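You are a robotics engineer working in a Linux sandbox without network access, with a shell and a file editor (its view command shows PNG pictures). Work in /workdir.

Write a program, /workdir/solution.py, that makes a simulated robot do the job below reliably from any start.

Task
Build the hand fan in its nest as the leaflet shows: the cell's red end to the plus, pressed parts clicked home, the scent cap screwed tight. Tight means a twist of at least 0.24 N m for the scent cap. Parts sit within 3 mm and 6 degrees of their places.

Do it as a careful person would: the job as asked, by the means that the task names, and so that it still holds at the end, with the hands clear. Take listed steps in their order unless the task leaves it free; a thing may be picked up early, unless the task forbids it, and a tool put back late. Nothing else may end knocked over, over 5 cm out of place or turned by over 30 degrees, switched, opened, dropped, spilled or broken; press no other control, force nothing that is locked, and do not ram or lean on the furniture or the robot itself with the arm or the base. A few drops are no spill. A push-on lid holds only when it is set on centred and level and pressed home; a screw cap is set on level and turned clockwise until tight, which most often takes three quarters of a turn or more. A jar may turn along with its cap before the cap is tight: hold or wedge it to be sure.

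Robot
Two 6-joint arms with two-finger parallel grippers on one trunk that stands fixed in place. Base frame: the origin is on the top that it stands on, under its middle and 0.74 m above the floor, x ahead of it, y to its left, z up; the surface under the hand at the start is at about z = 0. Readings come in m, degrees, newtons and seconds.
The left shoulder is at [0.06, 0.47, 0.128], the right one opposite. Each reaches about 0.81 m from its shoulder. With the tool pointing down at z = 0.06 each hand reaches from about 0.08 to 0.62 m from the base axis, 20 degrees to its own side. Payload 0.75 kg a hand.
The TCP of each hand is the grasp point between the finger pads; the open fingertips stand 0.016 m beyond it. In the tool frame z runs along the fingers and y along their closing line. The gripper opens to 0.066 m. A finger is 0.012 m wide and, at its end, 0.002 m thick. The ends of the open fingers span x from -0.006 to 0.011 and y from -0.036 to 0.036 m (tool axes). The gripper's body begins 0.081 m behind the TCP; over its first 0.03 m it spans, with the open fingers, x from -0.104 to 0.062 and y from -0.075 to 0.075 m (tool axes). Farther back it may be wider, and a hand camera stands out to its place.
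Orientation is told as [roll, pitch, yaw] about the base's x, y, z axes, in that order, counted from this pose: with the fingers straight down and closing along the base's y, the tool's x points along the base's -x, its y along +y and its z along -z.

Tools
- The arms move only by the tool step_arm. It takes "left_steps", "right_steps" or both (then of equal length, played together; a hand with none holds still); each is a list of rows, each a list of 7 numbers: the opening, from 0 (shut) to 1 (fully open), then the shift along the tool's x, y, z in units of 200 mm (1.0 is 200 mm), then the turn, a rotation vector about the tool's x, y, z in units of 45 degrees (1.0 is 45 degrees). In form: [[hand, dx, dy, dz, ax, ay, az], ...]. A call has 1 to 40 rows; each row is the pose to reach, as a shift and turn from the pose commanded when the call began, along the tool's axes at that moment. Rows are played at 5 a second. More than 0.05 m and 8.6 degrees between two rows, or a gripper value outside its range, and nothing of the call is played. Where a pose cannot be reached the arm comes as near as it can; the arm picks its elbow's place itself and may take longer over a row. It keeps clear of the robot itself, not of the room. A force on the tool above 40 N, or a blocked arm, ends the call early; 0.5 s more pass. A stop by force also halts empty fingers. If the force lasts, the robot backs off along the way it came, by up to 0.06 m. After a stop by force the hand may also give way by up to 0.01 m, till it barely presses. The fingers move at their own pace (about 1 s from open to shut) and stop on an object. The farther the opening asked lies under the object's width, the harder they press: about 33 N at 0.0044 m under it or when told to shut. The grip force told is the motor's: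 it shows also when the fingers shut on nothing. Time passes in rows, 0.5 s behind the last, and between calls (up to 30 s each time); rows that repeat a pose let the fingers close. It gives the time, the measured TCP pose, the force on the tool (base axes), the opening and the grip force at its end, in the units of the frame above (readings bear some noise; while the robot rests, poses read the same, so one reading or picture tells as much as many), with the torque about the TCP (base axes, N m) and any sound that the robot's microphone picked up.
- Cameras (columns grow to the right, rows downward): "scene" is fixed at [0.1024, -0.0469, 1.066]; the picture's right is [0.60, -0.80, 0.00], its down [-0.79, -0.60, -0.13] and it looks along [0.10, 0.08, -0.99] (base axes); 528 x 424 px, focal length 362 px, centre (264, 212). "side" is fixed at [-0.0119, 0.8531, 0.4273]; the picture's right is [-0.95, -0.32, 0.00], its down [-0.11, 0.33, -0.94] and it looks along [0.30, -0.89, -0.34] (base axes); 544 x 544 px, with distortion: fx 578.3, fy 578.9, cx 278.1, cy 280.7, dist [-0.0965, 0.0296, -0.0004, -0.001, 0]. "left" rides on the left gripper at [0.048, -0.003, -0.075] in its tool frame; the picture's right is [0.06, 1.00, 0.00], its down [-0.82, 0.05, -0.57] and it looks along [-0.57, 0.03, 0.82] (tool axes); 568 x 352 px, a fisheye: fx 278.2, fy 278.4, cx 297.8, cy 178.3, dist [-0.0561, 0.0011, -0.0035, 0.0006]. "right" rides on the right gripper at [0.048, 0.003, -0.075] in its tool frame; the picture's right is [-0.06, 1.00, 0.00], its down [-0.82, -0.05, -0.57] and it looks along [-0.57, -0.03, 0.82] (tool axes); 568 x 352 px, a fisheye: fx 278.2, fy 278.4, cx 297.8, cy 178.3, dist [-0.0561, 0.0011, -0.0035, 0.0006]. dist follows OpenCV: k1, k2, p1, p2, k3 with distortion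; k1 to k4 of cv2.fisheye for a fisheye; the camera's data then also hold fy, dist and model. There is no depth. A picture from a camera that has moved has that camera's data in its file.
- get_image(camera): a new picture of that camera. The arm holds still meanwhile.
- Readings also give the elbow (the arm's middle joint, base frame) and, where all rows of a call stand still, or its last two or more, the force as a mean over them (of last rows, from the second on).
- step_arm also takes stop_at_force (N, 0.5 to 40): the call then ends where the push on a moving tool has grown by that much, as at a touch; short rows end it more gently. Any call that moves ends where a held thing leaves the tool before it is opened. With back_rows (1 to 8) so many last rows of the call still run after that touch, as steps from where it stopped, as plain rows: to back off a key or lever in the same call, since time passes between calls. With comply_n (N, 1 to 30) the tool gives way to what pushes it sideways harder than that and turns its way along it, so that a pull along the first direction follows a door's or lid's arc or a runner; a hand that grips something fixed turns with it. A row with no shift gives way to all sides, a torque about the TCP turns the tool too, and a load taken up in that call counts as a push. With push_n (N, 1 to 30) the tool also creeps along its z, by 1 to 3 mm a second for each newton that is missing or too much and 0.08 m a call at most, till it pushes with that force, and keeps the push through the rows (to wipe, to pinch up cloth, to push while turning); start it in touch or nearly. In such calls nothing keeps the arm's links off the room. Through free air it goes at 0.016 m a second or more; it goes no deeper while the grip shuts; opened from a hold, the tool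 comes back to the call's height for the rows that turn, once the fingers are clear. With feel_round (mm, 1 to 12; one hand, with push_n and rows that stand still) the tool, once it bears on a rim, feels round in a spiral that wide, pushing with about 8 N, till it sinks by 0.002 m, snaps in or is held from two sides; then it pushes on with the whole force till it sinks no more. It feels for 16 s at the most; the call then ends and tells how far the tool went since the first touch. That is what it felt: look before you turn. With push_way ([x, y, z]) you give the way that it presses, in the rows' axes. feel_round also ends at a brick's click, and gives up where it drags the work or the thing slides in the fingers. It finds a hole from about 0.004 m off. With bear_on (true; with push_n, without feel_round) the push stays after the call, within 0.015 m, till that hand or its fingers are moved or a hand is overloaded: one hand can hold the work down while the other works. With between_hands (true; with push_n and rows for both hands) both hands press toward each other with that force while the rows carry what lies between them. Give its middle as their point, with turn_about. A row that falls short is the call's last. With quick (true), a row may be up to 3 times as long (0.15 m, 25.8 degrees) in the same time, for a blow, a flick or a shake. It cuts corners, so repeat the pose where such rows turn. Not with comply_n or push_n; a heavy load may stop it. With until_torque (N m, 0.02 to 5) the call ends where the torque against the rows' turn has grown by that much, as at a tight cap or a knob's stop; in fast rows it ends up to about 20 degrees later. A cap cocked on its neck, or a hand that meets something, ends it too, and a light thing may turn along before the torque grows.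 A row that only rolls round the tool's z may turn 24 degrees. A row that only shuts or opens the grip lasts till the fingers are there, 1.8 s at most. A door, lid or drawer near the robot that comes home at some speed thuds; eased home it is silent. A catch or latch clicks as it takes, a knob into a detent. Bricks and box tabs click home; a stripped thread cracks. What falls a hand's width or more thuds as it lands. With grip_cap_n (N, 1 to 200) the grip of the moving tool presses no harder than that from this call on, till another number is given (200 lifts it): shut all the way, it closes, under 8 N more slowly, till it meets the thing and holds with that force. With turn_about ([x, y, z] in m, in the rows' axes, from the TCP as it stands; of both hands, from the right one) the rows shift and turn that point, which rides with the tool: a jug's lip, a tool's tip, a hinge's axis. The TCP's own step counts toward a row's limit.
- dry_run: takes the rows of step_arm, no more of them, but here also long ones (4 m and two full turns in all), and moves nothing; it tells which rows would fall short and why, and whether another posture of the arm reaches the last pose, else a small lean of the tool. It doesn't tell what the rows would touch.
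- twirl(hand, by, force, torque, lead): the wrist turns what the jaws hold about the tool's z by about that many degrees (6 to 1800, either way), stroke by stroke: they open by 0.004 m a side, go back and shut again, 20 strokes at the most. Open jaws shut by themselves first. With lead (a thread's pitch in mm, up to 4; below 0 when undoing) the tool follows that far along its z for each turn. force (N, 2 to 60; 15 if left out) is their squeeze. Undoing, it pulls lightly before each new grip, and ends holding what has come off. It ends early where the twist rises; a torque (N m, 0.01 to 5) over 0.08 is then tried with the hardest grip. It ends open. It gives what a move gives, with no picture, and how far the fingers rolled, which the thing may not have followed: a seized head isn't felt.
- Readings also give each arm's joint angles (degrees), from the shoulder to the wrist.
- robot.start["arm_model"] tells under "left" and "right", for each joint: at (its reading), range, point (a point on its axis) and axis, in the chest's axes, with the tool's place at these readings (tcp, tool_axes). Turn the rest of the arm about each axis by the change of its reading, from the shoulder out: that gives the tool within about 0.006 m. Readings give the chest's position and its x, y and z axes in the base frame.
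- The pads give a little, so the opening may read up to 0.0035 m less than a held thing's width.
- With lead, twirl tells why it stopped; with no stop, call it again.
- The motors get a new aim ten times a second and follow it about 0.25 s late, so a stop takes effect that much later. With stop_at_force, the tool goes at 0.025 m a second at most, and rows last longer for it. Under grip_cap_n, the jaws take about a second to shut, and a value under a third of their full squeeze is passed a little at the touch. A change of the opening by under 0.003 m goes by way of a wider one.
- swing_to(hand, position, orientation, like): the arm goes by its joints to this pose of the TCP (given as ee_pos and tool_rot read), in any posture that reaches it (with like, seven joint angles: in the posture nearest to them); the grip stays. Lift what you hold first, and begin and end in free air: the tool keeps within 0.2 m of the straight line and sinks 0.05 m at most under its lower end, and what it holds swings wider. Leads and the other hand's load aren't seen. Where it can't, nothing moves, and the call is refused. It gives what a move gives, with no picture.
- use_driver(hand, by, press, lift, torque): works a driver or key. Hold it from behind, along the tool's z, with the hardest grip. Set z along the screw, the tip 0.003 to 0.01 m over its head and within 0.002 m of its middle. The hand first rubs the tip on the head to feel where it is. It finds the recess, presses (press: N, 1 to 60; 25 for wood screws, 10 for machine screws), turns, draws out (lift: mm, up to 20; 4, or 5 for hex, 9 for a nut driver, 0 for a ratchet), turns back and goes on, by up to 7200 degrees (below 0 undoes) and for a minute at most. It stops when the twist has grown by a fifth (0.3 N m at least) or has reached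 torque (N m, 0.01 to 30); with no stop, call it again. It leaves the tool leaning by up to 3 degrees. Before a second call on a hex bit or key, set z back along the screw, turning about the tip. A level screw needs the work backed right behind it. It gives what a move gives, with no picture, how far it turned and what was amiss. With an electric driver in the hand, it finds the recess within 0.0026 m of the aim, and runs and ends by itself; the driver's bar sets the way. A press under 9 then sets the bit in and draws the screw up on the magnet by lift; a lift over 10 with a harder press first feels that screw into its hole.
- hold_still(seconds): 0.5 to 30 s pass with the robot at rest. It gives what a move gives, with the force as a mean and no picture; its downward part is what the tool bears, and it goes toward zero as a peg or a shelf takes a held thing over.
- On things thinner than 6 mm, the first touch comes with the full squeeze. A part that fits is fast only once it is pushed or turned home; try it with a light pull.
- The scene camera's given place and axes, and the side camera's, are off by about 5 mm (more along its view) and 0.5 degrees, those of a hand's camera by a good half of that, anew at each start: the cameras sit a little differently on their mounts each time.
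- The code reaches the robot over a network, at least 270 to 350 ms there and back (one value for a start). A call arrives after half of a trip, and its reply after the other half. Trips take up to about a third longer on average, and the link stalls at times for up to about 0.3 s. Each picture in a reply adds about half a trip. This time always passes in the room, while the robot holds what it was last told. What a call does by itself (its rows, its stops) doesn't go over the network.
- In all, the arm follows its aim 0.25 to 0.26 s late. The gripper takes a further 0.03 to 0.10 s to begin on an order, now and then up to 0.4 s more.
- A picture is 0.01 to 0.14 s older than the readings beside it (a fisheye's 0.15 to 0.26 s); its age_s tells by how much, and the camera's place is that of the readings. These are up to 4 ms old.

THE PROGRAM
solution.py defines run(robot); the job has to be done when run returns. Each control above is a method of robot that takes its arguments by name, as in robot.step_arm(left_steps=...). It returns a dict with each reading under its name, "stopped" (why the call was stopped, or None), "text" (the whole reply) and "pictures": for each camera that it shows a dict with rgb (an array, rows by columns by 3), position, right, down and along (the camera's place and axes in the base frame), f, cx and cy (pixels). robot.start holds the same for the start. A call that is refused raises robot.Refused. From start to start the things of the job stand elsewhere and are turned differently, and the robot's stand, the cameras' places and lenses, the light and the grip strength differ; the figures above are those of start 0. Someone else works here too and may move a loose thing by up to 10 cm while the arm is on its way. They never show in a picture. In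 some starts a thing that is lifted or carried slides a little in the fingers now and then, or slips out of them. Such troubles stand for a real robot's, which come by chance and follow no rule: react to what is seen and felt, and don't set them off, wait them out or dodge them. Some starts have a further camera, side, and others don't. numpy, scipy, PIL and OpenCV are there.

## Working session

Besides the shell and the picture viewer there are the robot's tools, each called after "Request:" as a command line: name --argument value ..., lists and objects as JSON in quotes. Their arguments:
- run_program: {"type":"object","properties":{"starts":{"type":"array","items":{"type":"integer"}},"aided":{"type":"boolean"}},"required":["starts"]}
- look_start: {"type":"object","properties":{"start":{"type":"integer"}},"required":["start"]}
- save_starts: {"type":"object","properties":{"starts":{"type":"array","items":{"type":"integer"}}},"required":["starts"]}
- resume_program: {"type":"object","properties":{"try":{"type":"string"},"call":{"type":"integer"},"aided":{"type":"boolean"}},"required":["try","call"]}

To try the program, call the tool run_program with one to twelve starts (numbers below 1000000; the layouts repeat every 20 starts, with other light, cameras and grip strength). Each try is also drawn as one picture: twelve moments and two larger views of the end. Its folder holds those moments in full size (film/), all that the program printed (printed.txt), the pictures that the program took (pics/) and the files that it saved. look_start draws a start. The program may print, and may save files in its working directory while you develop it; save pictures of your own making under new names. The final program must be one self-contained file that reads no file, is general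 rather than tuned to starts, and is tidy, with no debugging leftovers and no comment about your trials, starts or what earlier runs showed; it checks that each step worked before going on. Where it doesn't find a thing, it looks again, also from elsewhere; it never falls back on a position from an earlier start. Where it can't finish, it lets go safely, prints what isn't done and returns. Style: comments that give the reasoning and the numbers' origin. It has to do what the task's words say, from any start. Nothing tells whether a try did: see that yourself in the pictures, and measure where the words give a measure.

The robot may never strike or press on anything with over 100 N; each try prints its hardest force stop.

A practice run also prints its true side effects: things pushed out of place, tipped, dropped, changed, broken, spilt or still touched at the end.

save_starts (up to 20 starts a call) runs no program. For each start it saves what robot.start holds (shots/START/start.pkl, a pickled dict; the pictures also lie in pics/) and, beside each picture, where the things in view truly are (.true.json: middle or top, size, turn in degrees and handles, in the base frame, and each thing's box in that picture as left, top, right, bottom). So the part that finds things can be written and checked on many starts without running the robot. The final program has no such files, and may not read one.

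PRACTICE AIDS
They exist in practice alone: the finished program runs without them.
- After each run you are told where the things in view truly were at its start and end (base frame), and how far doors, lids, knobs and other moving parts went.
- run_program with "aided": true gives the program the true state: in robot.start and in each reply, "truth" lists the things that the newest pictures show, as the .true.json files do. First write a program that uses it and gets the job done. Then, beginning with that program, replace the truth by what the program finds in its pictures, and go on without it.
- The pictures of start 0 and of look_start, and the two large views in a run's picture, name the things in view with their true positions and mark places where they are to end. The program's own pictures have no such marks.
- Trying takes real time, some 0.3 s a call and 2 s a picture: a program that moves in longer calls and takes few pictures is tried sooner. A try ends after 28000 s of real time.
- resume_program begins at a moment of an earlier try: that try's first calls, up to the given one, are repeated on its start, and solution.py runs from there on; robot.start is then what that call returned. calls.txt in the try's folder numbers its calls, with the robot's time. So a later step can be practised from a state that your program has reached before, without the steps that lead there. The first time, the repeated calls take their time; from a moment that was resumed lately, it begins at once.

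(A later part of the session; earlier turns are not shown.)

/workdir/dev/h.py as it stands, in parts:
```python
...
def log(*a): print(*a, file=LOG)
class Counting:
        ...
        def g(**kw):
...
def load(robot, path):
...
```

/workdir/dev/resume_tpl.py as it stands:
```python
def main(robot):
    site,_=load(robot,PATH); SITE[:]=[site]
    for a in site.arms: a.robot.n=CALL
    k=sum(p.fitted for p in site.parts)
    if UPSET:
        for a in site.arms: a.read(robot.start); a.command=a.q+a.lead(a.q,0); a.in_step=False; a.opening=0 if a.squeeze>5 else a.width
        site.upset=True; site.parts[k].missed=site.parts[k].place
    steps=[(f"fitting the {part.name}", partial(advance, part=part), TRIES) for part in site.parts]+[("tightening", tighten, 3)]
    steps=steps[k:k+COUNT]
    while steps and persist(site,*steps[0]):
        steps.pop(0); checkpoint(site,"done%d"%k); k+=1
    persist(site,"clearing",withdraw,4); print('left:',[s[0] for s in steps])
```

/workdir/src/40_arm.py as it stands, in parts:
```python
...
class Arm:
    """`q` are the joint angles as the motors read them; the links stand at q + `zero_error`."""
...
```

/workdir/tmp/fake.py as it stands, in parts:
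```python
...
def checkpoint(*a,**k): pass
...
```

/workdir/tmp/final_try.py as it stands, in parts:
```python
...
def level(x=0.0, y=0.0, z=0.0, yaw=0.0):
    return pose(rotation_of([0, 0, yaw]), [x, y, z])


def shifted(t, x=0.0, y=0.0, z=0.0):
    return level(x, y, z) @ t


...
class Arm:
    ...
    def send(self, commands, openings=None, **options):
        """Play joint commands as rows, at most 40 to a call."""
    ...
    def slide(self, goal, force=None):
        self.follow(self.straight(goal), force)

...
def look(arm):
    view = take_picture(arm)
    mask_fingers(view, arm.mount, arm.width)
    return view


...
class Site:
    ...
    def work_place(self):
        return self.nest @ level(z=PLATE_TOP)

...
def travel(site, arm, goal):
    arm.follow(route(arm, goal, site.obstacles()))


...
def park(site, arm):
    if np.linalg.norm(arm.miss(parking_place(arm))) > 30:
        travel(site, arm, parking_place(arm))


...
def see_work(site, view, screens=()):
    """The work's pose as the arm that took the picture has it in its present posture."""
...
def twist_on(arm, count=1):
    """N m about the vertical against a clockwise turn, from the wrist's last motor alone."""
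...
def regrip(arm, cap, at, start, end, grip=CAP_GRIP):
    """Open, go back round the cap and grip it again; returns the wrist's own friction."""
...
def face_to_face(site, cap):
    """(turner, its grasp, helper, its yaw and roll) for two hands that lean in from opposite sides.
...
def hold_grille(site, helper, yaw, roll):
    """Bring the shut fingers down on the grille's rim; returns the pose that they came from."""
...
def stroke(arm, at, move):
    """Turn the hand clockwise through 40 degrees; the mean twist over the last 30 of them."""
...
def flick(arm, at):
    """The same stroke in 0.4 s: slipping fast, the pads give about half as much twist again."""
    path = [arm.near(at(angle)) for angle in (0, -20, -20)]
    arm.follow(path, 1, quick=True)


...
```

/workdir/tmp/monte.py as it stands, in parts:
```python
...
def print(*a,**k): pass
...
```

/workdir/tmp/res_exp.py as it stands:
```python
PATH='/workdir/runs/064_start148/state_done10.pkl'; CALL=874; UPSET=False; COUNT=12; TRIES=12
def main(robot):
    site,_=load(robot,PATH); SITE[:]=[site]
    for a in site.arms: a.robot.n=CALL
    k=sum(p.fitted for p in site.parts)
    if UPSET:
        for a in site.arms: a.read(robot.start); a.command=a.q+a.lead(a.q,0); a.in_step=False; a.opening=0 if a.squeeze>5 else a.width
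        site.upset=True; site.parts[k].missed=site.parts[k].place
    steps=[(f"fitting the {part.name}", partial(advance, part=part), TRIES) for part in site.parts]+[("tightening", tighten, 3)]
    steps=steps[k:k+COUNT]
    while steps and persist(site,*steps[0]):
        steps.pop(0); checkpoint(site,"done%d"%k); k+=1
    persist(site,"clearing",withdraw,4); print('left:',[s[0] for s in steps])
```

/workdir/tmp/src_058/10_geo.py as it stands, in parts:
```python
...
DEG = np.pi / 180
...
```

View /workdir/runs/066_start163/film.png

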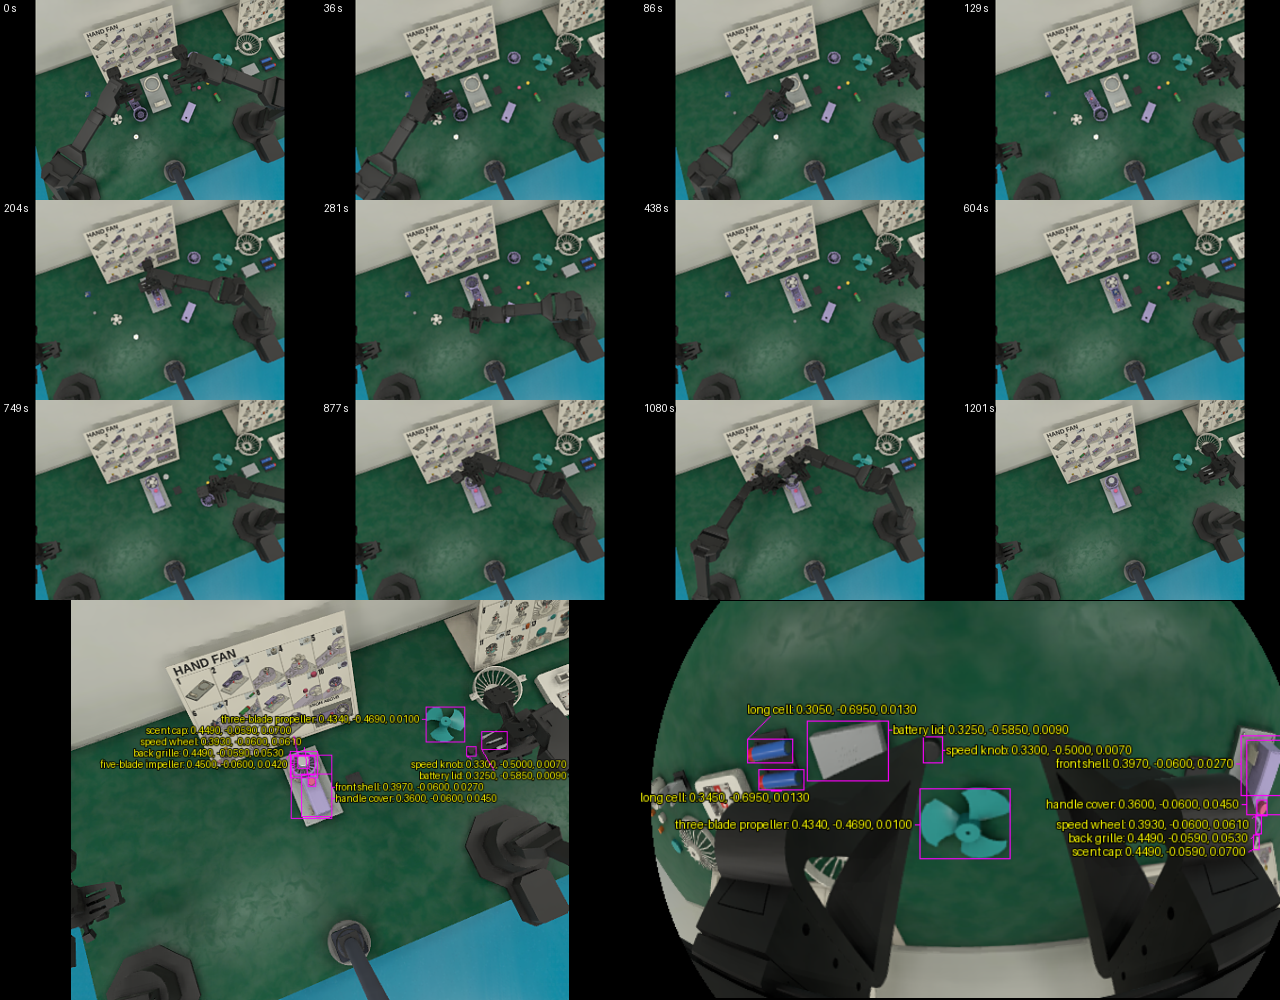

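```bash
cd /workdir; for f in $(ls -d runs/0[3-6]*/notes.txt); do if grep -q "stroke.*grille" $f; then echo $f; grep -E "stroke|^  end|helper" $f | cut -c1-170; fi; done | tail -130
```

```text
  stroke 0.28 0.03 [] ['grille [351  91  53] y135 t0', 'nt cap [351  91  70] y-20 t0']
  end ['grille [351  89  53] y135 t0', 'nt cap [351  89  70] y-20 t0']
runs/050_start81/notes.txt
  helper [0.64 0.92 0.54] [ 2.5  3.4 12.5]
  stroke 0.29 0.05 [] ['grille [400  39  53] y156 t0', 'nt cap [400  39  70] y29 t0']
  stroke 0.29 0.05 [] ['grille [400  39  53] y143 t0', 'nt cap [400  39  70] y12 t0']
  end ['grille [400  39  53] y144 t0', 'nt cap [400  39  70] y14 t0']
runs/050_start82/notes.txt
  helper [0.58 0.19 0.35] [-2.8 -2.8 13.6]
  stroke 0.24 0.07 [] ['grille [399  40  53] y63 t0', 'nt cap [399  40  70] y-138 t0']
  stroke 0.24 0.07 [] ['grille [400  41  53] y52 t0', 'nt cap [400  41  70] y-154 t0']
  end ['grille [400  40  53] y52 t0', 'nt cap [400  40  70] y-153 t0']
  helper [0.01 1.76 0.6 ] [-6.4 -6.5 13.4]
  stroke 0.26 0.05 [] ['grille [400  40  53] y46 t0', 'nt cap [400  40  70] y-160 t0']
  stroke 0.28 0.05 [] ['grille [400  41  53] y37 t0', 'nt cap [400  41  70] y-169 t0']
  end ['grille [400  41  53] y38 t0', 'nt cap [400  41  70] y-168 t0']
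runs/050_start84/notes.txt
  helper [-0.15 -1.01  1.25] [-1.7  0.5 13.3]
  stroke 0.34 0.07 [] ['grille [449 -59  53] y-117 t1', 'nt cap [449 -59  70] y60 t1']
  stroke 0.22 0.07 [] ['grille [451 -55  56] y-127 t6', 'nt cap [451 -54  73] y48 t6']
  end ['grille [449 -60  53] y-127 t0', 'nt cap [449 -60  70] y48 t0']
  helper [-0.1  -1.07  1.4 ] [-7.3  8.2 13.1]
  stroke 0.33 0.07 [] ['grille [449 -60  53] y-141 t0', 'nt cap [449 -60  70] y34 t0']
  stroke 0.31 0.07 [] ['grille [449 -60  53] y-151 t1', 'nt cap [449 -59  70] y21 t1']
  end ['grille [449 -60  53] y-151 t0', 'nt cap [449 -60  70] y22 t0']
runs/050_start85/notes.txt
  helper [0.84 1.12 1.13] [3.3 2.2 5.5]
  stroke 0.23 0.07 [] ['grille [400 -11  53] y-127 t0', 'nt cap [400 -11  70] y1 t0']
  stroke 0.20 0.07 [] ['grille [400 -11  53] y-154 t0', 'nt cap [400 -11  70] y-29 t0']
  end ['grille [400 -11  53] y-153 t0', 'nt cap [400 -11  70] y-28 t0']
  helper [1.57 0.62 1.3 ] [5.1 1.9 5. ]
  stroke 0.28 0.06 [] ['grille [400 -11  53] y-172 t0', 'nt cap [400 -11  70] y-47 t0']
  stroke 0.24 0.06 [] ['grille [400 -11  53] y154 t0', 'nt cap [400 -11  70] y-82 t0']
  end ['grille [400 -11  53] y154 t0', 'nt cap [400 -11  70] y-81 t0']
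runs/050_start86/notes.txt
  helper [0.17 0.77 0.83] [-1.2 -0.8 13.8]
  stroke 0.31 0.07 [] ['grille [400  89  53] y-71 t0', 'nt cap [400  89  70] y73 t0']
  stroke 0.29 0.07 [] ['grille [401  90  53] y-83 t0', 'nt cap [401  89  70] y57 t0']
  end ['grille [401  89  53] y-82 t0', 'nt cap [401  89  70] y58 t0']
runs/050_start87/notes.txt
  helper [1.43 0.27 0.8 ] [4.5 5.4 4. ]
  stroke 0.27 0.04 [] ['grille [401  39  53] y-47 t0', 'nt cap [401  39  70] y-146 t0']
  stroke 0.23 0.04 [] ['grille [401  39  53] y-71 t0', 'nt cap [401  39  70] y-172 t0']
  end ['grille [401  39  53] y-71 t0', 'nt cap [401  39  70] y-171 t0']
  helper [0.5  1.37 0.95] [4.8 5.3 4.5]
  stroke 0.26 0.04 [] ['grille [400  39  53] y-84 t0', 'nt cap [400  39  70] y176 t0']
  stroke 0.25 0.04 [] ['grille [401  39  53] y-109 t0', 'nt cap [401  39  70] y150 t0']
  end ['grille [401  39  53] y-109 t0', 'nt cap [401  39  70] y151 t0']
runs/050_start89/notes.txt
  helper [-0.67  1.17  2.07] [-0.4 -1.5 13.6]
  stroke 0.31 0.05 [] ['grille [301 -60  53] y83 t0', 'nt cap [301 -60  70] y-126 t0']
  stroke 0.30 0.05 [] ['grille [301 -60  53] y76 t0', 'nt cap [301 -60  70] y-137 t0']
  end ['grille [301 -61  53] y77 t0', 'nt cap [301 -61  70] y-136 t0']
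runs/051_start85/notes.txt
  helper [1.72 1.69 0.41] [-6.4 -2.9 22.9]
  stroke 0.29 0.05 [] ['grille [401  -9  53] y-115 t0', 'nt cap [401  -9  70] y5 t0']
  stroke 0.29 0.05 [] ['grille [401  -9  53] y-117 t0', 'nt cap [401  -9  70] y2 t0']
  end ['grille [401  -9  53] y-117 t0', 'nt cap [401  -9  70] y3 t0']
runs/054_start100/notes.txt
  helper [ 0.56 -1.05  0.86] [ 1.1 -0.5 24.3]
  stroke 0.25 0.06 [] ['grille [449 -11  53] y-18 t0', 'nt cap [449 -11  70] y94 t0']
  stroke after flick 0.25 0.06 [] ['grille [449 -10  53] y-20 t0', 'nt cap [449 -10  70] y89 t0']
  stroke after flick 0.27 0.06 [] ['grille [449 -10  53] y-22 t0', 'nt cap [449 -10  70] y87 t0']
  stroke after flick 0.27 0.06 [] ['grille [449 -10  53] y-24 t0', 'nt cap [449 -10  70] y84 t0']
  end ['grille [449 -10  53] y-23 t0', 'nt cap [449 -10  70] y85 t0']
runs/054_start101/notes.txt
  helper [0.44 1.38 0.43] [-6.1 -3.8 25.6]
  stroke 0.05 0.06 ['pop', 'snap'] ['grille [400  41  53] y45 t0', 'nt cap [400  41  70] y-59 t0']
  stroke 0.00 0.06 ['pop', 'snap'] ['grille [401  41  53] y45 t0', 'nt cap [401  41  70] y-98 t0']
  stroke 0.05 0.06 ['pop', 'snap'] ['grille [400  41  53] y45 t0', 'nt cap [400  41  70] y-137 t0']
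  stroke 0.23 0.06 ['pop', 'snap'] ['grille [401  41  53] y44 t0', 'nt cap [401  41  70] y-165 t0']
  stroke after flick 0.27 0.06 ['pop', 'snap'] ['grille [401  41  53] y36 t0', 'nt cap [401  41  70] y-173 t0']
  stroke after flick 0.29 0.06 ['pop', 'snap'] ['grille [401  41  53] y29 t0', 'nt cap [401  40  70] y-180 t0']
  stroke after flick 0.29 0.06 ['pop', 'snap'] ['grille [401  40  53] y22 t0', 'nt cap [401  40  70] y172 t0']
  end ['grille [401  40  53] y22 t0', 'nt cap [401  40  70] y173 t0']
runs/054_start102/notes.txt
  helper [ 0.11  1.65 -0.24] [ 1.8  3.5 23.7]
  stroke 0.29 0.06 [] ['grille [399  39  53] y14 t0', 'nt cap [399  39  70] y-144 t0']
  stroke after flick 0.29 0.06 [] ['grille [400  39  53] y6 t0', 'nt cap [400  39  70] y-159 t0']
  stroke after flick 0.29 0.06 [] ['grille [400  39  53] y-1 t0', 'nt cap [400  39  70] y-165 t0']
  stroke after flick 0.29 0.06 [] ['grille [400  39  53] y-8 t0', 'nt cap [400  39  70] y-172 t0']
  end ['grille [401  39  53] y-7 t0', 'nt cap [401  39  70] y-171 t0']
runs/054_start103/notes.txt
  helper [ 0.17 -0.88  1.28] [-0.6  2.1 24.7]
  stroke 0.33 0.03 [] ['grille [449 -60  53] y1 t0', 'nt cap [449 -60  70] y33 t0']
  end ['grille [449 -60  53] y1 t0', 'nt cap [449 -60  70] y34 t0']
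runs/054_start104/notes.txt
  helper [ 1.01 -0.6   1.51] [ 6.  -5.6 15.2]
  stroke 0.31 0.06 [] ['grille [450 -60  53] y-92 t0', 'nt cap [450 -60  70] y77 t0']
  end ['grille [449 -60  53] y-91 t0', 'nt cap [449 -60  70] y78 t0']
runs/054_start105/notes.txt
  helper [0.01 1.33 0.45] [-3.2 -2.3 25.6]
  stroke 0.33 0.05 [] ['grille [401 -10  53] y-122 t0', 'nt cap [401 -10  70] y7 t0']
  end ['grille [401 -10  53] y-121 t0', 'nt cap [401 -10  70] y8 t0']
runs/054_start106/notes.txt
  helper [-0.07  1.02  1.08] [-4.9 -4.3 23.1]
  stroke 0.28 0.09 [] ['grille [400  90  53] y-121 t0', 'nt cap [400  90  70] y45 t0']
  stroke after flick 0.28 0.09 [] ['grille [400  90  53] y-129 t0', 'nt cap [400  90  70] y36 t0']
  stroke after flick 0.28 0.09 [] ['grille [401  90  53] y-138 t0', 'nt cap [401  90  70] y26 t0']
  stroke after flick 0.28 0.09 [] ['grille [401  90  53] y-147 t0', 'nt cap [401  90  70] y17 t0']
  end ['grille [401  90  53] y-146 t0', 'nt cap [401  90  70] y18 t0']
runs/054_start107/notes.txt
  helper [0.73 1.2  1.24] [-3.9 -2.9 22.6]
  stroke 0.33 0.05 ['pop', 'snap'] ['grille [400  39  53] y-63 t0', 'nt cap [400  39  70] y-160 t0']
  end ['grille [400  39  53] y-63 t0', 'nt cap [400  39  70] y-159 t0']
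runs/054_start108/notes.txt
  helper [-0.11 -1.11  0.49] [-1.6  1.6 25. ]
  stroke 0.25 0.06 [] ['grille [401 -60  53] y50 t0', 'nt cap [401 -60  70] y136 t0']
  stroke after flick 0.27 0.06 [] ['grille [401 -60  53] y45 t0', 'nt cap [401 -60  70] y129 t0']
  stroke after flick 0.27 0.06 [] ['grille [400 -59  53] y42 t0', 'nt cap [400 -59  70] y126 t0']
  stroke after flick 0.29 0.06 [] ['grille [400 -59  53] y40 t0', 'nt cap [400 -59  70] y122 t0']
  end ['grille [400 -59  53] y40 t0', 'nt cap [400 -59  70] y124 t0']
runs/054_start109/notes.txt
  helper [2.35 1.61 2.15] [-5.6 -2.1 23.6]
  stroke 0.33 0.03 [] ['grille [300 -60  53] y79 t0', 'nt cap [300 -60  70] y-128 t0']
  end ['grille [300 -60  53] y80 t0', 'nt cap [300 -60  70] y-127 t0']
runs/054_start110/notes.txt
  helper [0.8  1.21 0.11] [ 1.4 -0.6 25.5]
  stroke 0.33 0.05 [] ['grille [400  40  53] y12 t0', 'nt cap [400  40  70] y-109 t0']
  end ['grille [400  40  53] y13 t0', 'nt cap [400  40  70] y-108 t0']
runs/054_start111/notes.txt
  helper [0.89 1.24 1.96] [-5.1 -8.8 24.3]
  stroke 0.39 0.06 ['pop', 'snap'] ['grille [300 -60  53] y-95 t0', 'nt cap [300 -60  70] y80 t0']
  end ['grille [300 -61  53] y-95 t0', 'nt cap [300 -61  70] y80 t0']
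runs/065_start148/notes.txt
  helper [ 0.43 -1.05  0.33] [-1.7  0.1 21.2]
  stroke 0.23 0.06 [] ['grille [399 -60  53] y60 t0', 'nt cap [399 -60  70] y145 t0']
  stroke after flick 0.29 0.06 [] ['grille [399 -60  53] y53 t0', 'nt cap [399 -59  70] y131 t0']
  stroke after flick 0.30 0.06 [] ['grille [400 -58  54] y47 t2', 'nt cap [400 -57  71] y121 t2']
  end ['grille [400 -59  53] y47 t0', 'nt cap [400 -59  70] y121 t0']
```

```bash
cd /workdir; cat dev/res.py; cat dev/mk.py; ls dev tmp | head -150; python3 - <<'E'
import json,glob
f=sorted(glob.glob('/workdir/shots/0/pics/*.true.json'))[0]
d=json.load(open(f)); print(json.dumps(d)[:900])
E
```

```text
import sys,glob,subprocess,pickle
# usage: res.py RUN TAG [CALL|0] [COUNT] [TRIES]
a=sys.argv[1:]+['0','12','12'][len(sys.argv)-3:]
path=glob.glob(f'/workdir/runs/{a[0]}*/state_{a[1]}.pkl')[0]; n=pickle.load(open(path,'rb'))['n']; call=int(a[2]) or n
open('/workdir/tmp/res_exp.py','w').write(f'PATH={path!r}; CALL={call}; UPSET={call!=n}; COUNT={a[3]}; TRIES={a[4]}\n'+open('/workdir/dev/resume_tpl.py').read())
subprocess.run(['python3','/workdir/dev/mk.py','/workdir/tmp/res_exp.py']); print('resume at call',call)
import sys,glob
s=''.join(open(f).read() for f in sorted(glob.glob('/workdir/src/[1-8]*.py')))
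s+=open('/workdir/dev/h.py').read()
s+=open(sys.argv[1]).read() if sys.argv[1:] else 'def main(robot): job(Counting(robot))\n'
open('/workdir/solution.py','w').write(s);compile(s,'s','exec')
dev:
arm0.py
ed.py
edge.py
exp.py
exp_board.py
exp_cap.py
exp_cap2.py
exp_drop.py
exp_drop2.py
exp_grip.py
exp_hand.py
exp_jump.py
exp_pole.py
exp_settle.py
exp_settle2.py
exp_settle3.py
exp_small.py
exp_steps.py
exp_t.py
final.py
geo.py
h.py
lib.py
mk.py
res.py
resume_tpl.py

tmp:
a.png
abs_100.txt
abs_103.txt
abs_106.txt
abs_109.txt
absent.py
b.png
ba2.py
c.png
crop.py
det.py
det2.py
e.py
e1.py
e2.py
e3.py
e4.py
e5.py
f0.txt
f1.txt
f11.py
fake.py
final.py
final_057.py
final_try.py
fing.py
fit_shell.py
fit_shell2.py
g1.py
g2.py
g3.py
j.py
j2.py
k.py
key_side.pkl
kin.py
kin2.py
lay.py
m.py
mont.py
monte.py
monte_a.txt
nest.py
nest9.pkl
o1
o2
p1.py
p2.py
p3.py
parts0.py
r1.py
r2.py
r3.py
rep.py
res_exp.py
room.py
s0.txt
s1.txt
sc0.png
sc10.png
shellposes.pkl
src_029
src_041
src_048
src_054
src_056
src_057
src_058
stray.py
stray_0.pkl
stray_1.pkl
stray_10.pkl
stray_11.pkl
stray_12.pkl
stray_13.pkl
stray_14.pkl
stray_15.pkl
stray_16.pkl
stray_17.pkl
stray_18.pkl
stray_19.pkl
stray_2.pkl
stray_20.pkl
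stray_21.pkl
stray_22.pkl
stray_23.pkl
stray_24.pkl
stray_25.pkl
stray_26.pkl
stray_27.pkl
stray_28.pkl
stray_3.pkl
stray_4.pkl
stray_5.pkl
stray_6.pkl
stray_7.pkl
stray_8.pkl
stray_9.pkl
sum.py
sw.py
t.py
t1.py
two.py
two2.py
v.py
v1.py
v10.py
v11.py
v12.py
v2.py
v3.py
v4.py
v5.py
v6.py
v7.py
v8.py
v9.py
w1.py
{"time_s": 0.0, "things": [{"name": "front shell", "centre": [0.235, 0.301, 0.017], "size": [0.07, 0.175, 0.034], "yaw": -147.0, "tilt": 0, "foot_top_z": [0.0, 0.034], "box": [356, -62, 530, 82]}, {"name": "power key", "centre": [0.28, -0.139, 0.006], "size": [0.015, 0.015, 0.013], "yaw": 158.0, "tilt": 0, "foot_top_z": [0.0, 0.013], "box": [70, 30, 87, 49]}, {"name": "speed board", "centre": [0.262, 0.021, 0.014], "size": [0.03, 0.028, 0.027], "yaw": 163.0, "tilt": 0, "foot_top_z": [0.0, 0.027], "box": [167, -17, 203, 22]}, {"name": "scent pad", "centre": [0.358, -0.074, 0.005], "size": [0.017, 0.017, 0.01], "yaw": -142.0, "tilt": 0, "foot_top_z": [0.0, 0.01], "box": [111, 78, 126, 96]}, {"name": "motor", "centre": [0.423, 0.172, 0.014], "size": [0.024, 0.024, 0.027], "yaw": -49.0, "tilt": 0, "foot_top_z": [0.0, 0.027], "box": [302, 126, 324, 151]}, {"name": "five-blade impeller", "cent
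```

```bash
cd /workdir; cat dev/exp_cap2.py; echo ------; cat dev/exp_t.py; echo -----; cat dev/resume_tpl.py; ls runs | tr '\n' ' '
```

```text
def things(arm):
    arm.robot.get_image(camera=arm.side)
    return [brief(t) for t in arm.robot.last if t['name'] in ('back grille','scent cap')]
_regrip=regrip
def regrip(arm,cap,at,a,b):
    log('   --',things(arm)); n=len(TRACE); f=_regrip(arm,cap,at,a,b); log('   gripped',-arm.miss(at(b)),arm.force,things(arm)); return f
def main(robot):
    site,_=load(robot,'/workdir/runs/029_start60/state_done9.pkl'); cap=site.parts[-1]
    global log
    _log=log
    def log(*a):
        if a and a[0]=='    turn': a=a+(TRACE[-1][3],)
        _log(*a)
    global inspect
    def inspect(*a): raise SystemError
    advance(site,cap); checkpoint(site,'capped')
------
def main(robot):
    site,_=load(robot,'/workdir/runs/050_start%s/state_done10.pkl'%START)
    site.arms[0].robot.get_image(camera='scene')
    log(persist(site,'t',tighten,1))
-----
def main(robot):
    site,_=load(robot,PATH); SITE[:]=[site]
    for a in site.arms: a.robot.n=CALL
    k=sum(p.fitted for p in site.parts)
    if UPSET:
        for a in site.arms: a.read(robot.start); a.command=a.q+a.lead(a.q,0); a.in_step=False; a.opening=0 if a.squeeze>5 else a.width
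        site.upset=True; site.parts[k].missed=site.parts[k].place
    steps=[(f"fitting the {part.name}", partial(advance, part=part), TRIES) for part in site.parts]+[("tightening", tighten, 3)]
    steps=steps[k:k+COUNT]
    while steps and persist(site,*steps[0]):
        steps.pop(0); checkpoint(site,"done%d"%k); k+=1
    persist(site,"clearing",withdraw,4); print('left:',[s[0] for s in steps])
002_start0 003_start0 004_start0 005_start9 006_start9 007_start9 008_start9 009_start4 010_start4 011_start9 012_start4 013_start9 014_start9 015_start9 016_start12 016_start6 017_start9 018_start9 019_start9 020_start9 021_start9 022_start9 023_start9 024_start9 025_start20 025_start21 025_start22 025_start23 025_start24 025_start25 025_start26 025_start27 025_start28 025_start29 026_start40 026_start41 026_start48 026_start49 027_start0 028_start0 029_start41 029_start60 029_start71 029_start73 030_start60 031_start60 032_start60 033_start60 034_start41 034_start50 034_start52 034_start54 034_start55 034_start71 035_start50 036_start41 037_start52 038_start41 039_start41 040_start41 041_start41 042_start52 043_start62 043_start63 043_start76 043_start77 043_start78 043_start79 044_start62 045_start62 046_start62 047_start62 048_start62 049_start62 050_start81 050_start82 050_start84 050_start85 050_start86 050_start87 050_start88 050_start89 051_start85 052_start84 053_start90 053_start91 053_start92 053_start93 053_start94 053_start95 053_start96 053_start97 054_start100 054_start101 054_start102 054_start103 054_start104 054_start105 054_start106 054_start107 054_start108 054_start109 054_start110 054_start111 055_start112 055_start113 055_start114 055_start115 055_start116 055_start117 055_start118 055_start119 056_start112 056_start113 056_start114 056_start115 056_start116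 056_start117 056_start118 056_start119 057_start120 057_start121 057_start122 057_start123 057_start124 057_start125 057_start126 057_start127 057_start128 057_start129 057_start130 057_start131 058_start132 058_start133 058_start134 058_start135 058_start136 058_start137 058_start138 058_start139 058_start140 058_start141 058_start142 058_start143 059_start133 060_start133 061_start133 062_start133 063_start133 064_start144 064_start145 064_start146 064_start147 064_start148 064_start149 064_start150 064_start151 064_start152 064_start153 064_start154 064_start155 065_start148 066_start151 066_start156 066_start157 066_start158 066_start159 066_start160 066_start161 066_start162 066_start163 066_start164 066_start165 066_start166 
```

```bash
cd /workdir; grep checkpoint runs/066_start163/notes.txt | tail -3; grep -A30 "turn " runs/066_start163/notes.txt | tail -32 | cut -c1-150
cat > dev/exp_twist.py <<'E'
def rel(arm):
    arm.robot.get_image(camera=arm.side)
    T={t['name']:t for t in arm.robot.last}
    try: g,c=T['back grille'],T['scent cap']
    except KeyError: return '?'
    return 'grille %d rel %d tilt %d'%(g['yaw'],(c['yaw']-g['yaw'])%360,g['tilt'])
def main(robot):
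    site,_=load(robot,'/workdir/runs/066_start163/state_done10.pkl'); SITE[:]=[site]
    cap = site.parts[-1]
    turner, grasp, helper, yaw, roll = face_to_face(site, cap)
    park(site, helper)
    turner.opening = cap.width + 11
    travel(site, turner, shifted(site.work_place() @ cap.seat @ grasp, z=22))
    place = see_work(site, look(turner)) @ cap.seat
    def at(angle): return place @ level(yaw=angle * DEG) @ grasp
    turner.slide(at(0)); turner.slide(at(20))
    f=stroke(turner, at, Arm.slide); log('friction cw',f)
    fs=[]
    for a in range(-15,21,5): turner.slide(at(a)); fs.append(twist_on(turner))
    log('friction ccw',np.array(fs))
    away = hold_grille(site, helper, yaw, roll)
    checkpoint(site,'braced',place=place,grasp=grasp,turner=turner.side)
    def show(tag,a): 
        t,q,sq,hf=twist_on(turner),np.degrees(turner.q[5]),turner.squeeze,np.array(turner.reply[helper.side+'_force']); d=np.degrees(turner.command[5]-turner.q[5])
        log(tag,a,'twist %.3f q6 %.2f lead %.2f grip %.0f'%(t,q,d,sq),hf,np.array(turner.reply[helper.side+'_ee_pos'])*1000,rel(turner))
    regrip(turner,cap,at,20,-20,50); show('start',-20)
    for a in list(range(-19,-10))+list(range(-10,21,5)): turner.slide(at(a),1); show('undo',a)
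    for n in range(2):
        regrip(turner,cap,at,-20 if n else 20,20,50)
        for a in range(17,-21,-3): turner.slide(at(a),1); show('do',a)
    way=np.sign(turner.command[5]-turner.q[5])
    for k in range(22):
        c=turner.command.copy(); c[5]-=way*0.15*DEG; turner.send([c]); log('back',k,'twist %.3f q6 %.2f lead %.2f'%(twist_on(turner),np.degrees(turner.q[5]),np.degrees(turner.command[5]-turner.q[5])))
    regrip(turner,cap,at,-20,20,50); flick(turner,at); show('flick',-20)
    regrip(turner,cap,at,-20,-20,50)
    for a in list(range(-19,-10))+list(range(-10,21,5)): turner.slide(at(a),1); show('undo',a)
E
python3 dev/mk.py dev/exp_twist.py
```

```text
== checkpoint done9 call 615
== checkpoint done10 call 760
== checkpoint done11 call 883
    turn 38 15 0.10 0.05 [ 0.42 -0.62  0.64] 28.8 []
    turn 39 0 0.13 0.05 [ 0.58 -0.07  0.35] 28.8 []
    turn 40 -15 0.12 0.05 [ 0.74 -0.3   0.21] 28.8 []
    turn 41 -30 0.11 0.05 [ 0.83 -0.65  0.19] 28.8 []
    turn 42 -45 0.13 0.05 [ 0.98 -0.57 -0.01] 28.8 []
    turn 43 -60 0.14 0.05 [ 0.89 -0.44 -0.05] 28.8 []
  miss [-0.53  0.81 -0.85] width 28.5 28.9
    turn 44 45 0.10 0.08 [ 0.28 -0.9   0.39] 28.5 []
    turn 45 30 0.10 0.08 [-0.05 -0.97  0.29] 28.5 []
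    turn 46 15 0.24 0.08 [-0.32 -0.92  0.15] 28.400000000000002 []
    turn 47 0 0.26 0.08 [-0.03 -0.72  0.03] 28.5 []
    turn 48 -15 0.30 0.08 [ 0.47 -0.47 -0.15] 28.7 []
    turn 49 -30 0.23 0.08 [ 0.71 -0.33 -0.59] 28.8 []
== checkpoint done10 call 760
## tighten right [270. -90.]
  v116 r work sup 0.65 n 773 [-0.82  0.04  2.07  0.12 -0.22 -0.52]
  v117 l work sup 0.64 n 494 [-1.79 -0.09  1.12 -0.02 -0.11 -0.33]
  helper [ 0.3  -1.25  0.95] [-2.1  2.5 24.2]
  miss [-0.55  0.03 -0.09] width 28.9 29.2
  stroke 0.26 0.04 [] 
  miss [-0.08 -0.99  0.4 ] width 28.7 29.0
  miss [-0.92  0.92  0.08] width 28.9 28.8
  stroke after flick 0.26 0.04 [] 
  miss [-0.3  -0.05  0.23] width 28.7 29.2
  miss [-0.75  0.1  -0.14] width 28.7 29.4
  stroke after flick 0.26 0.04 [] 
  miss [-0.67  0.3   0.5 ] width 28.8 28.5
  miss [-0.87  0.48  0.95] width 28.7 28.8
  stroke after flick 0.27 0.04 [] 
  end 
== checkpoint done11 call 883
cpu 40.96463099
```

Request:
resume_program --try "066_start163" --call 760 --aided true

```text
start 163: the program ran to its end; ended at 1242 s after 221 calls; force stops 0; side effects: hf grille is still touched; hf cap is still touched; picture: runs/067_start163/film.png
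truly, at the start (base frame, m): front shell middle [0.368, 0.062, 0.017], turned 99.0 degrees; power key middle [0.414, 0.272, 0.006], turned -163.0 degrees; speed board middle [0.528, 0.278, 0.014], turned 168.0 degrees; scent pad middle [0.346, -0.342, 0.005], turned -172.0 degrees; motor middle [0.219, 0.115, 0.014], turned -177.0 degrees; five-blade impeller middle [0.341, 0.179, 0.008], turned 79.0 degrees; short cell middle [0.254, -0.354, 0.009], turned -84.0 degrees; handle cover middle [0.237, -0.18, 0.01], turned 44.0 degrees; speed wheel middle [0.34, -0.288, 0.006], turned -92.0 degrees; back grille middle [0.508, -0.332, 0.015], turned 32.0 degrees; scent cap middle [0.462, -0.146, 0.007], turned 56.0 degrees; short cell rest middle [0.37, -0.175, 0.004], turned 0.0 degrees; hand fan leaflet middle [0.634, -0.049, 0.133], turned -91.0 degrees; three-blade propeller middle [0.434, -0.469, 0.01], turned -70.0 degrees; speed knob middle [0.33, -0.5, 0.007], turned -90.0 degrees
truly, at the end (base frame, m): front shell middle [0.397, -0.06, 0.027], turned -90.0 degrees; power key middle [0.393, -0.06, 0.028], turned 101.0 degrees; speed board middle [0.393, -0.061, 0.049], turned -90.0 degrees; scent pad middle [0.449, -0.06, 0.068], turned -174.0 degrees; motor middle [0.449, -0.06, 0.03], turned 161.0 degrees; five-blade impeller middle [0.45, -0.06, 0.042], turned 50.0 degrees; short cell middle [0.343, -0.06, 0.037], turned -90.0 degrees; handle cover middle [0.36, -0.06, 0.045], turned -90.0 degrees; speed wheel middle [0.393, -0.061, 0.061], turned -7.0 degrees; back grille middle [0.449, -0.06, 0.053], turned 6.0 degrees; scent cap middle [0.449, -0.06, 0.07], turned 41.0 degrees; short cell rest middle [0.37, -0.175, 0.004], turned 0.0 degrees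; hand fan leaflet middle [0.634, -0.049, 0.133], turned -91.0 degrees; three-blade propeller middle [0.434, -0.469, 0.01], turned -70.0 degrees
```

```bash
cd /workdir; cut -c1-150 runs/067*/notes.txt
```

```text
  v0 r work sup 0.63 n 772 [-0.76 -0.24  2.14 -0.02 -0.24 -0.55]
friction cw 0.04704514730591446
friction ccw [-0.03 -0.05 -0.04 -0.04 -0.06 -0.04 -0.04 -0.06]
  v1 l work sup 0.61 n 501 [-1.95 -0.08  0.82  0.03 -0.17 -0.24]
  helper [ 0.57 -0.9   1.17] [-1.8  3.2 24.5]
== checkpoint braced call 797
  miss [-0.51  0.93  0.33] width 29.2 28.6
start -20 twist 0.077 q6 -33.43 lead 0.14 grip 29 [-1.7  2.6 24.6] [447.3 -26.4  59.1] grille 8 rel 37 tilt 0
undo -19 twist -0.328 q6 -34.31 lead -0.76 grip 29 [-1.6  2.9 24.3] [447.3 -26.4  59.1] grille 8 rel 37 tilt 0
undo -18 twist -0.296 q6 -35.43 lead -0.96 grip 30 [-1.5  3.7 24.6] [447.2 -26.4  59.1] grille 9 rel 37 tilt 0
undo -17 twist -0.364 q6 -36.82 lead -0.90 grip 29 [-1.6  4.5 24. ] [447.2 -26.5  59.1] grille 9 rel 37 tilt 0
undo -16 twist -0.332 q6 -38.12 lead -0.90 grip 29 [-2.7  3.6 25. ] [447.1 -26.5  59.1] grille 9 rel 37 tilt 0
undo -15 twist -0.269 q6 -39.60 lead -0.71 grip 29 [-1.7  3.3 23.6] [447.1 -26.5  59.1] grille 9 rel 37 tilt 0
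undo -14 twist -0.267 q6 -40.63 lead -0.95 grip 29 [-1.2  3.  23.7] [447.1 -26.5  59.1] grille 9 rel 37 tilt 0
undo -13 twist -0.241 q6 -42.06 lead -0.78 grip 28 [-2.1  3.7 24.5] [447.1 -26.5  59.1] grille 9 rel 37 tilt 0
undo -12 twist -0.316 q6 -43.28 lead -0.81 grip 29 [-2.   3.8 24.1] [447.1 -26.5  59.1] grille 9 rel 37 tilt 0
undo -11 twist -0.302 q6 -44.32 lead -1.00 grip 29 [-0.7  3.4 23.9] [447.1 -26.5  59.1] grille 9 rel 37 tilt 0
undo -10 twist -0.251 q6 -45.79 lead -0.75 grip 29 [-1.2  3.4 24.9] [447.1 -26.5  59.1] grille 9 rel 37 tilt 0
undo -5 twist -0.318 q6 -51.59 lead -0.82 grip 29 [-1.9  3.2 24.5] [447.1 -26.5  59.1] grille 9 rel 37 tilt 0
undo 0 twist -0.228 q6 -57.53 lead -0.41 grip 29 [-2.2  2.3 24.2] [447.1 -26.5  59.1] grille 9 rel 37 tilt 0
undo 5 twist -0.289 q6 -62.09 lead -1.06 grip 29 [-1.1  4.1 24.6] [447.  -26.5  59.1] grille 9 rel 37 tilt 0
undo 10 twist -0.392 q6 -67.10 lead -0.97 grip 29 [-3.3  3.6 25.2] [446.9 -26.5  59.1] grille 10 rel 37 tilt 0
undo 15 twist -0.401 q6 -71.48 lead -1.25 grip 28 [-2.7  4.5 24.8] [446.7 -26.6  59.1] grille 10 rel 37 tilt 0
undo 20 twist -0.314 q6 -76.36 lead -0.79 grip 29 [-1.7  3.9 24.3] [446.6 -26.6  59.1] grille 11 rel 36 tilt 0
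  miss [-1.02  0.36 -2.07] width 29.0 29.1
do 17 twist 0.434 q6 -74.81 lead 0.97 grip 29 [-0.8  2.  24.1] [447.  -26.6  59.1] grille 10 rel 36 tilt 0
do 14 twist 0.281 q6 -71.87 lead 0.74 grip 28 [-0.1  2.7 24.3] [447.  -26.8  58.9] grille 9 rel 36 tilt 0
do 11 twist 0.282 q6 -68.99 lead 0.65 grip 29 [-0.6  2.3 23.5] [447.2 -26.8  58.9] grille 8 rel 36 tilt 0
do 8 twist 0.174 q6 -65.88 lead 0.43 grip 29 [-1.6  1.2 23.8] [447.2 -26.8  58.9] grille 8 rel 37 tilt 0
do 5 twist 0.203 q6 -62.90 lead 0.43 grip 29 [-1.2  2.6 23.1] [447.2 -26.8  58.9] grille 8 rel 36 tilt 0
do 2 twist 0.264 q6 -60.19 lead 0.81 grip 29 [-1.   2.  22.8] [447.2 -26.9  58.9] grille 8 rel 36 tilt 0
do -1 twist 0.343 q6 -57.26 lead 1.08 grip 29 [-0.2  1.4 23.3] [447.4 -26.9  58.9] grille 8 rel 36 tilt 0
do -4 twist 0.407 q6 -54.03 lead 1.17 grip 30 [-0.3  0.5 24.1] [448.  -26.8  59.3] grille 7 rel 36 tilt 0
do -7 twist 0.368 q6 -50.36 lead 0.94 grip 30 [-0.1 -0.4 22.2] [448.3 -26.8  59.3] grille 6 rel 36 tilt 0
do -10 twist 0.317 q6 -47.00 lead 1.14 grip 29 [-0.1 -0.7 22.3] [448.5 -26.8  59.3] grille 5 rel 36 tilt 0
do -13 twist 0.327 q6 -43.30 lead 1.14 grip 29 [-0.6  0.3 23.6] [448.4 -26.8  59.3] grille 5 rel 36 tilt 0
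do -16 twist 0.347 q6 -39.30 lead 0.97 grip 29 [ 0.1 -0.5 23.2] [448.4 -26.7  59.3] grille 5 rel 36 tilt 0
do -19 twist 0.319 q6 -35.39 lead 1.02 grip 29 [ 0.4  1.1 22.3] [448.5 -26.7  59.2] grille 5 rel 36 tilt 0
  miss [-0.58 -0.31 -0.07] width 28.9 28.6
do 17 twist 0.413 q6 -74.99 lead 1.07 grip 29 [ 1.5 -1.  22.9] [448.4 -26.6  59.2] grille 5 rel 36 tilt 0
do 14 twist 0.355 q6 -72.42 lead 1.21 grip 29 [ 0.8 -0.5 23.4] [448.5 -26.6  59.2] grille 5 rel 35 tilt 0
do 11 twist 0.399 q6 -69.43 lead 1.02 grip 29 [ 1.8 -1.2 22.5] [448.6 -26.5  59.3] grille 4 rel 36 tilt 0
do 8 twist 0.293 q6 -66.50 lead 0.97 grip 29 [ 1.2 -1.  23.3] [448.6 -26.5  59.3] grille 4 rel 36 tilt 0
do 5 twist 0.222 q6 -63.38 lead 0.83 grip 29 [ 0.9 -0.3 23.1] [448.7 -26.5  59.3] grille 4 rel 36 tilt 0
do 2 twist 0.185 q6 -60.06 lead 0.61 grip 29 [ 0.8  0.1 23.4] [448.7 -26.5  59.3] grille 4 rel 36 tilt 0
do -1 twist 0.243 q6 -56.89 lead 0.64 grip 28 [ 2.1 -1.3 23. ] [448.6 -26.5  59.3] grille 4 rel 36 tilt 0
do -4 twist 0.320 q6 -54.09 lead 1.15 grip 29 [ 0.8 -0.5 22.6] [448.7 -26.5  59.3] grille 4 rel 36 tilt 0
do -7 twist 0.458 q6 -50.56 lead 1.06 grip 29 [ 1.1 -1.8 23.1] [448.8 -26.4  59.3] grille 3 rel 36 tilt 0
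do -10 twist 0.402 q6 -47.08 lead 1.15 grip 29 [ 1.  -2.1 22.7] [449.  -26.4  59.3] grille 3 rel 36 tilt 0
do -13 twist 0.342 q6 -43.09 lead 0.86 grip 29 [ 1.  -1.1 22.6] [449.1 -26.4  59.3] grille 3 rel 36 tilt 0
do -16 twist 0.337 q6 -39.72 lead 1.31 grip 29 [ 1.2 -0.9 22.8] [449.1 -26.4  59.3] grille 3 rel 36 tilt 0
do -19 twist 0.328 q6 -35.41 lead 0.96 grip 29 [ 1.5 -0.9 22.8] [449.1 -26.4  59.2] grille 3 rel 35 tilt 0
back 0 twist 0.320 q6 -35.31 lead 0.71
back 1 twist 0.224 q6 -35.30 lead 0.54
back 2 twist 0.174 q6 -35.30 lead 0.39
back 3 twist 0.204 q6 -35.30 lead 0.25
back 4 twist 0.036 q6 -35.37 lead 0.17
back 5 twist -0.007 q6 -35.37 lead 0.01
back 6 twist -0.026 q6 -35.39 lead -0.11
back 7 twist 0.001 q6 -35.39 lead -0.26
back 8 twist -0.130 q6 -35.56 lead -0.24
back 9 twist -0.139 q6 -35.59 lead -0.36
back 10 twist -0.104 q6 -35.56 lead -0.54
back 11 twist -0.224 q6 -35.88 lead -0.37
back 12 twist -0.235 q6 -35.89 lead -0.51
back 13 twist -0.228 q6 -35.91 lead -0.64
back 14 twist -0.269 q6 -35.97 lead -0.73
back 15 twist -0.248 q6 -35.99 lead -0.86
back 16 twist -0.303 q6 -36.73 lead -0.27
back 17 twist -0.198 q6 -36.79 lead -0.36
back 18 twist -0.269 q6 -36.86 lead -0.44
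back 19 twist -0.292 q6 -36.90 lead -0.55
back 20 twist -0.229 q6 -36.88 lead -0.72
back 21 twist -0.246 q6 -36.86 lead -0.89
  miss [-0.39 -0.55  0.69] width 28.7 29.3
flick -20 twist 0.322 q6 -34.01 lead 0.95 grip 29 [ 1.9 -1.3 22.7] [449.2 -26.2  59.2] grille 2 rel 34 tilt 0
  miss [0.18 0.71 0.72] width 29.0 29.2
undo -19 twist -0.192 q6 -34.39 lead -0.63 grip 29 [ 0.2 -0.1 23. ] [449.2 -26.   59.2] grille 2 rel 35 tilt 0
undo -18 twist -0.325 q6 -35.68 lead -0.67 grip 29 [ 0.   0.9 23. ] [449.  -26.   59.1] grille 3 rel 34 tilt 0
undo -17 twist -0.271 q6 -37.11 lead -0.56 grip 29 [ 0.3  0.4 23.6] [448.9 -26.   59.1] grille 3 rel 34 tilt 0
undo -16 twist -0.249 q6 -38.20 lead -0.77 grip 29 [ 0.9  1.6 23.4] [448.9 -25.9  59.1] grille 3 rel 35 tilt 0
undo -15 twist -0.266 q6 -39.82 lead -0.44 grip 29 [ 0.3  0.7 23.8] [448.8 -25.9  59.1] grille 3 rel 35 tilt 0
undo -14 twist -0.225 q6 -40.77 lead -0.77 grip 30 [-0.7  0.6 23.7] [448.7 -25.9  59.1] grille 3 rel 35 tilt 0
undo -13 twist -0.312 q6 -41.98 lead -0.81 grip 29 [-0.7  1.3 23.4] [448.7 -25.9  59.1] grille 4 rel 34 tilt 0
undo -12 twist -0.274 q6 -43.62 lead -0.42 grip 29 [-0.4  0.6 23.7] [448.6 -25.9  59.1] grille 4 rel 34 tilt 0
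undo -11 twist -0.214 q6 -44.61 lead -0.67 grip 29 [-0.2  0.2 23.3] [448.6 -25.9  59.1] grille 4 rel 34 tilt 0
undo -10 twist -0.215 q6 -46.15 lead -0.35 grip 29 [ 1.  -0.6 23.7] [448.8 -26.   59.1] grille 4 rel 34 tilt 0
undo -5 twist -0.258 q6 -51.59 lead -0.77 grip 29 [ 0.3  1.7 23.9] [448.7 -26.   59.1] grille 4 rel 35 tilt 0
undo 0 twist -0.358 q6 -57.11 lead -0.79 grip 29 [-0.7  3.  24.7] [448.5 -26.   59.1] grille 5 rel 34 tilt 0
undo 5 twist -0.395 q6 -62.41 lead -0.69 grip 29 [-1.   3.2 25. ] [448. -26.  59.] grille 6 rel 34 tilt 0
undo 10 twist -0.331 q6 -67.70 lead -0.32 grip 28 [ 0.1  2.2 24.4] [447.8 -26.   59. ] grille 6 rel 35 tilt 0
undo 15 twist -0.224 q6 -72.37 lead -0.31 grip 28 [ 0.3  2.2 24.2] [447.8 -26.   59. ] grille 6 rel 35 tilt 0
undo 20 twist -0.312 q6 -76.38 lead -0.72 grip 29 [-0.8  1.9 24.1] [447.8 -26.   59. ] grille 6 rel 35 tilt 0
cpu 1.587724228
```

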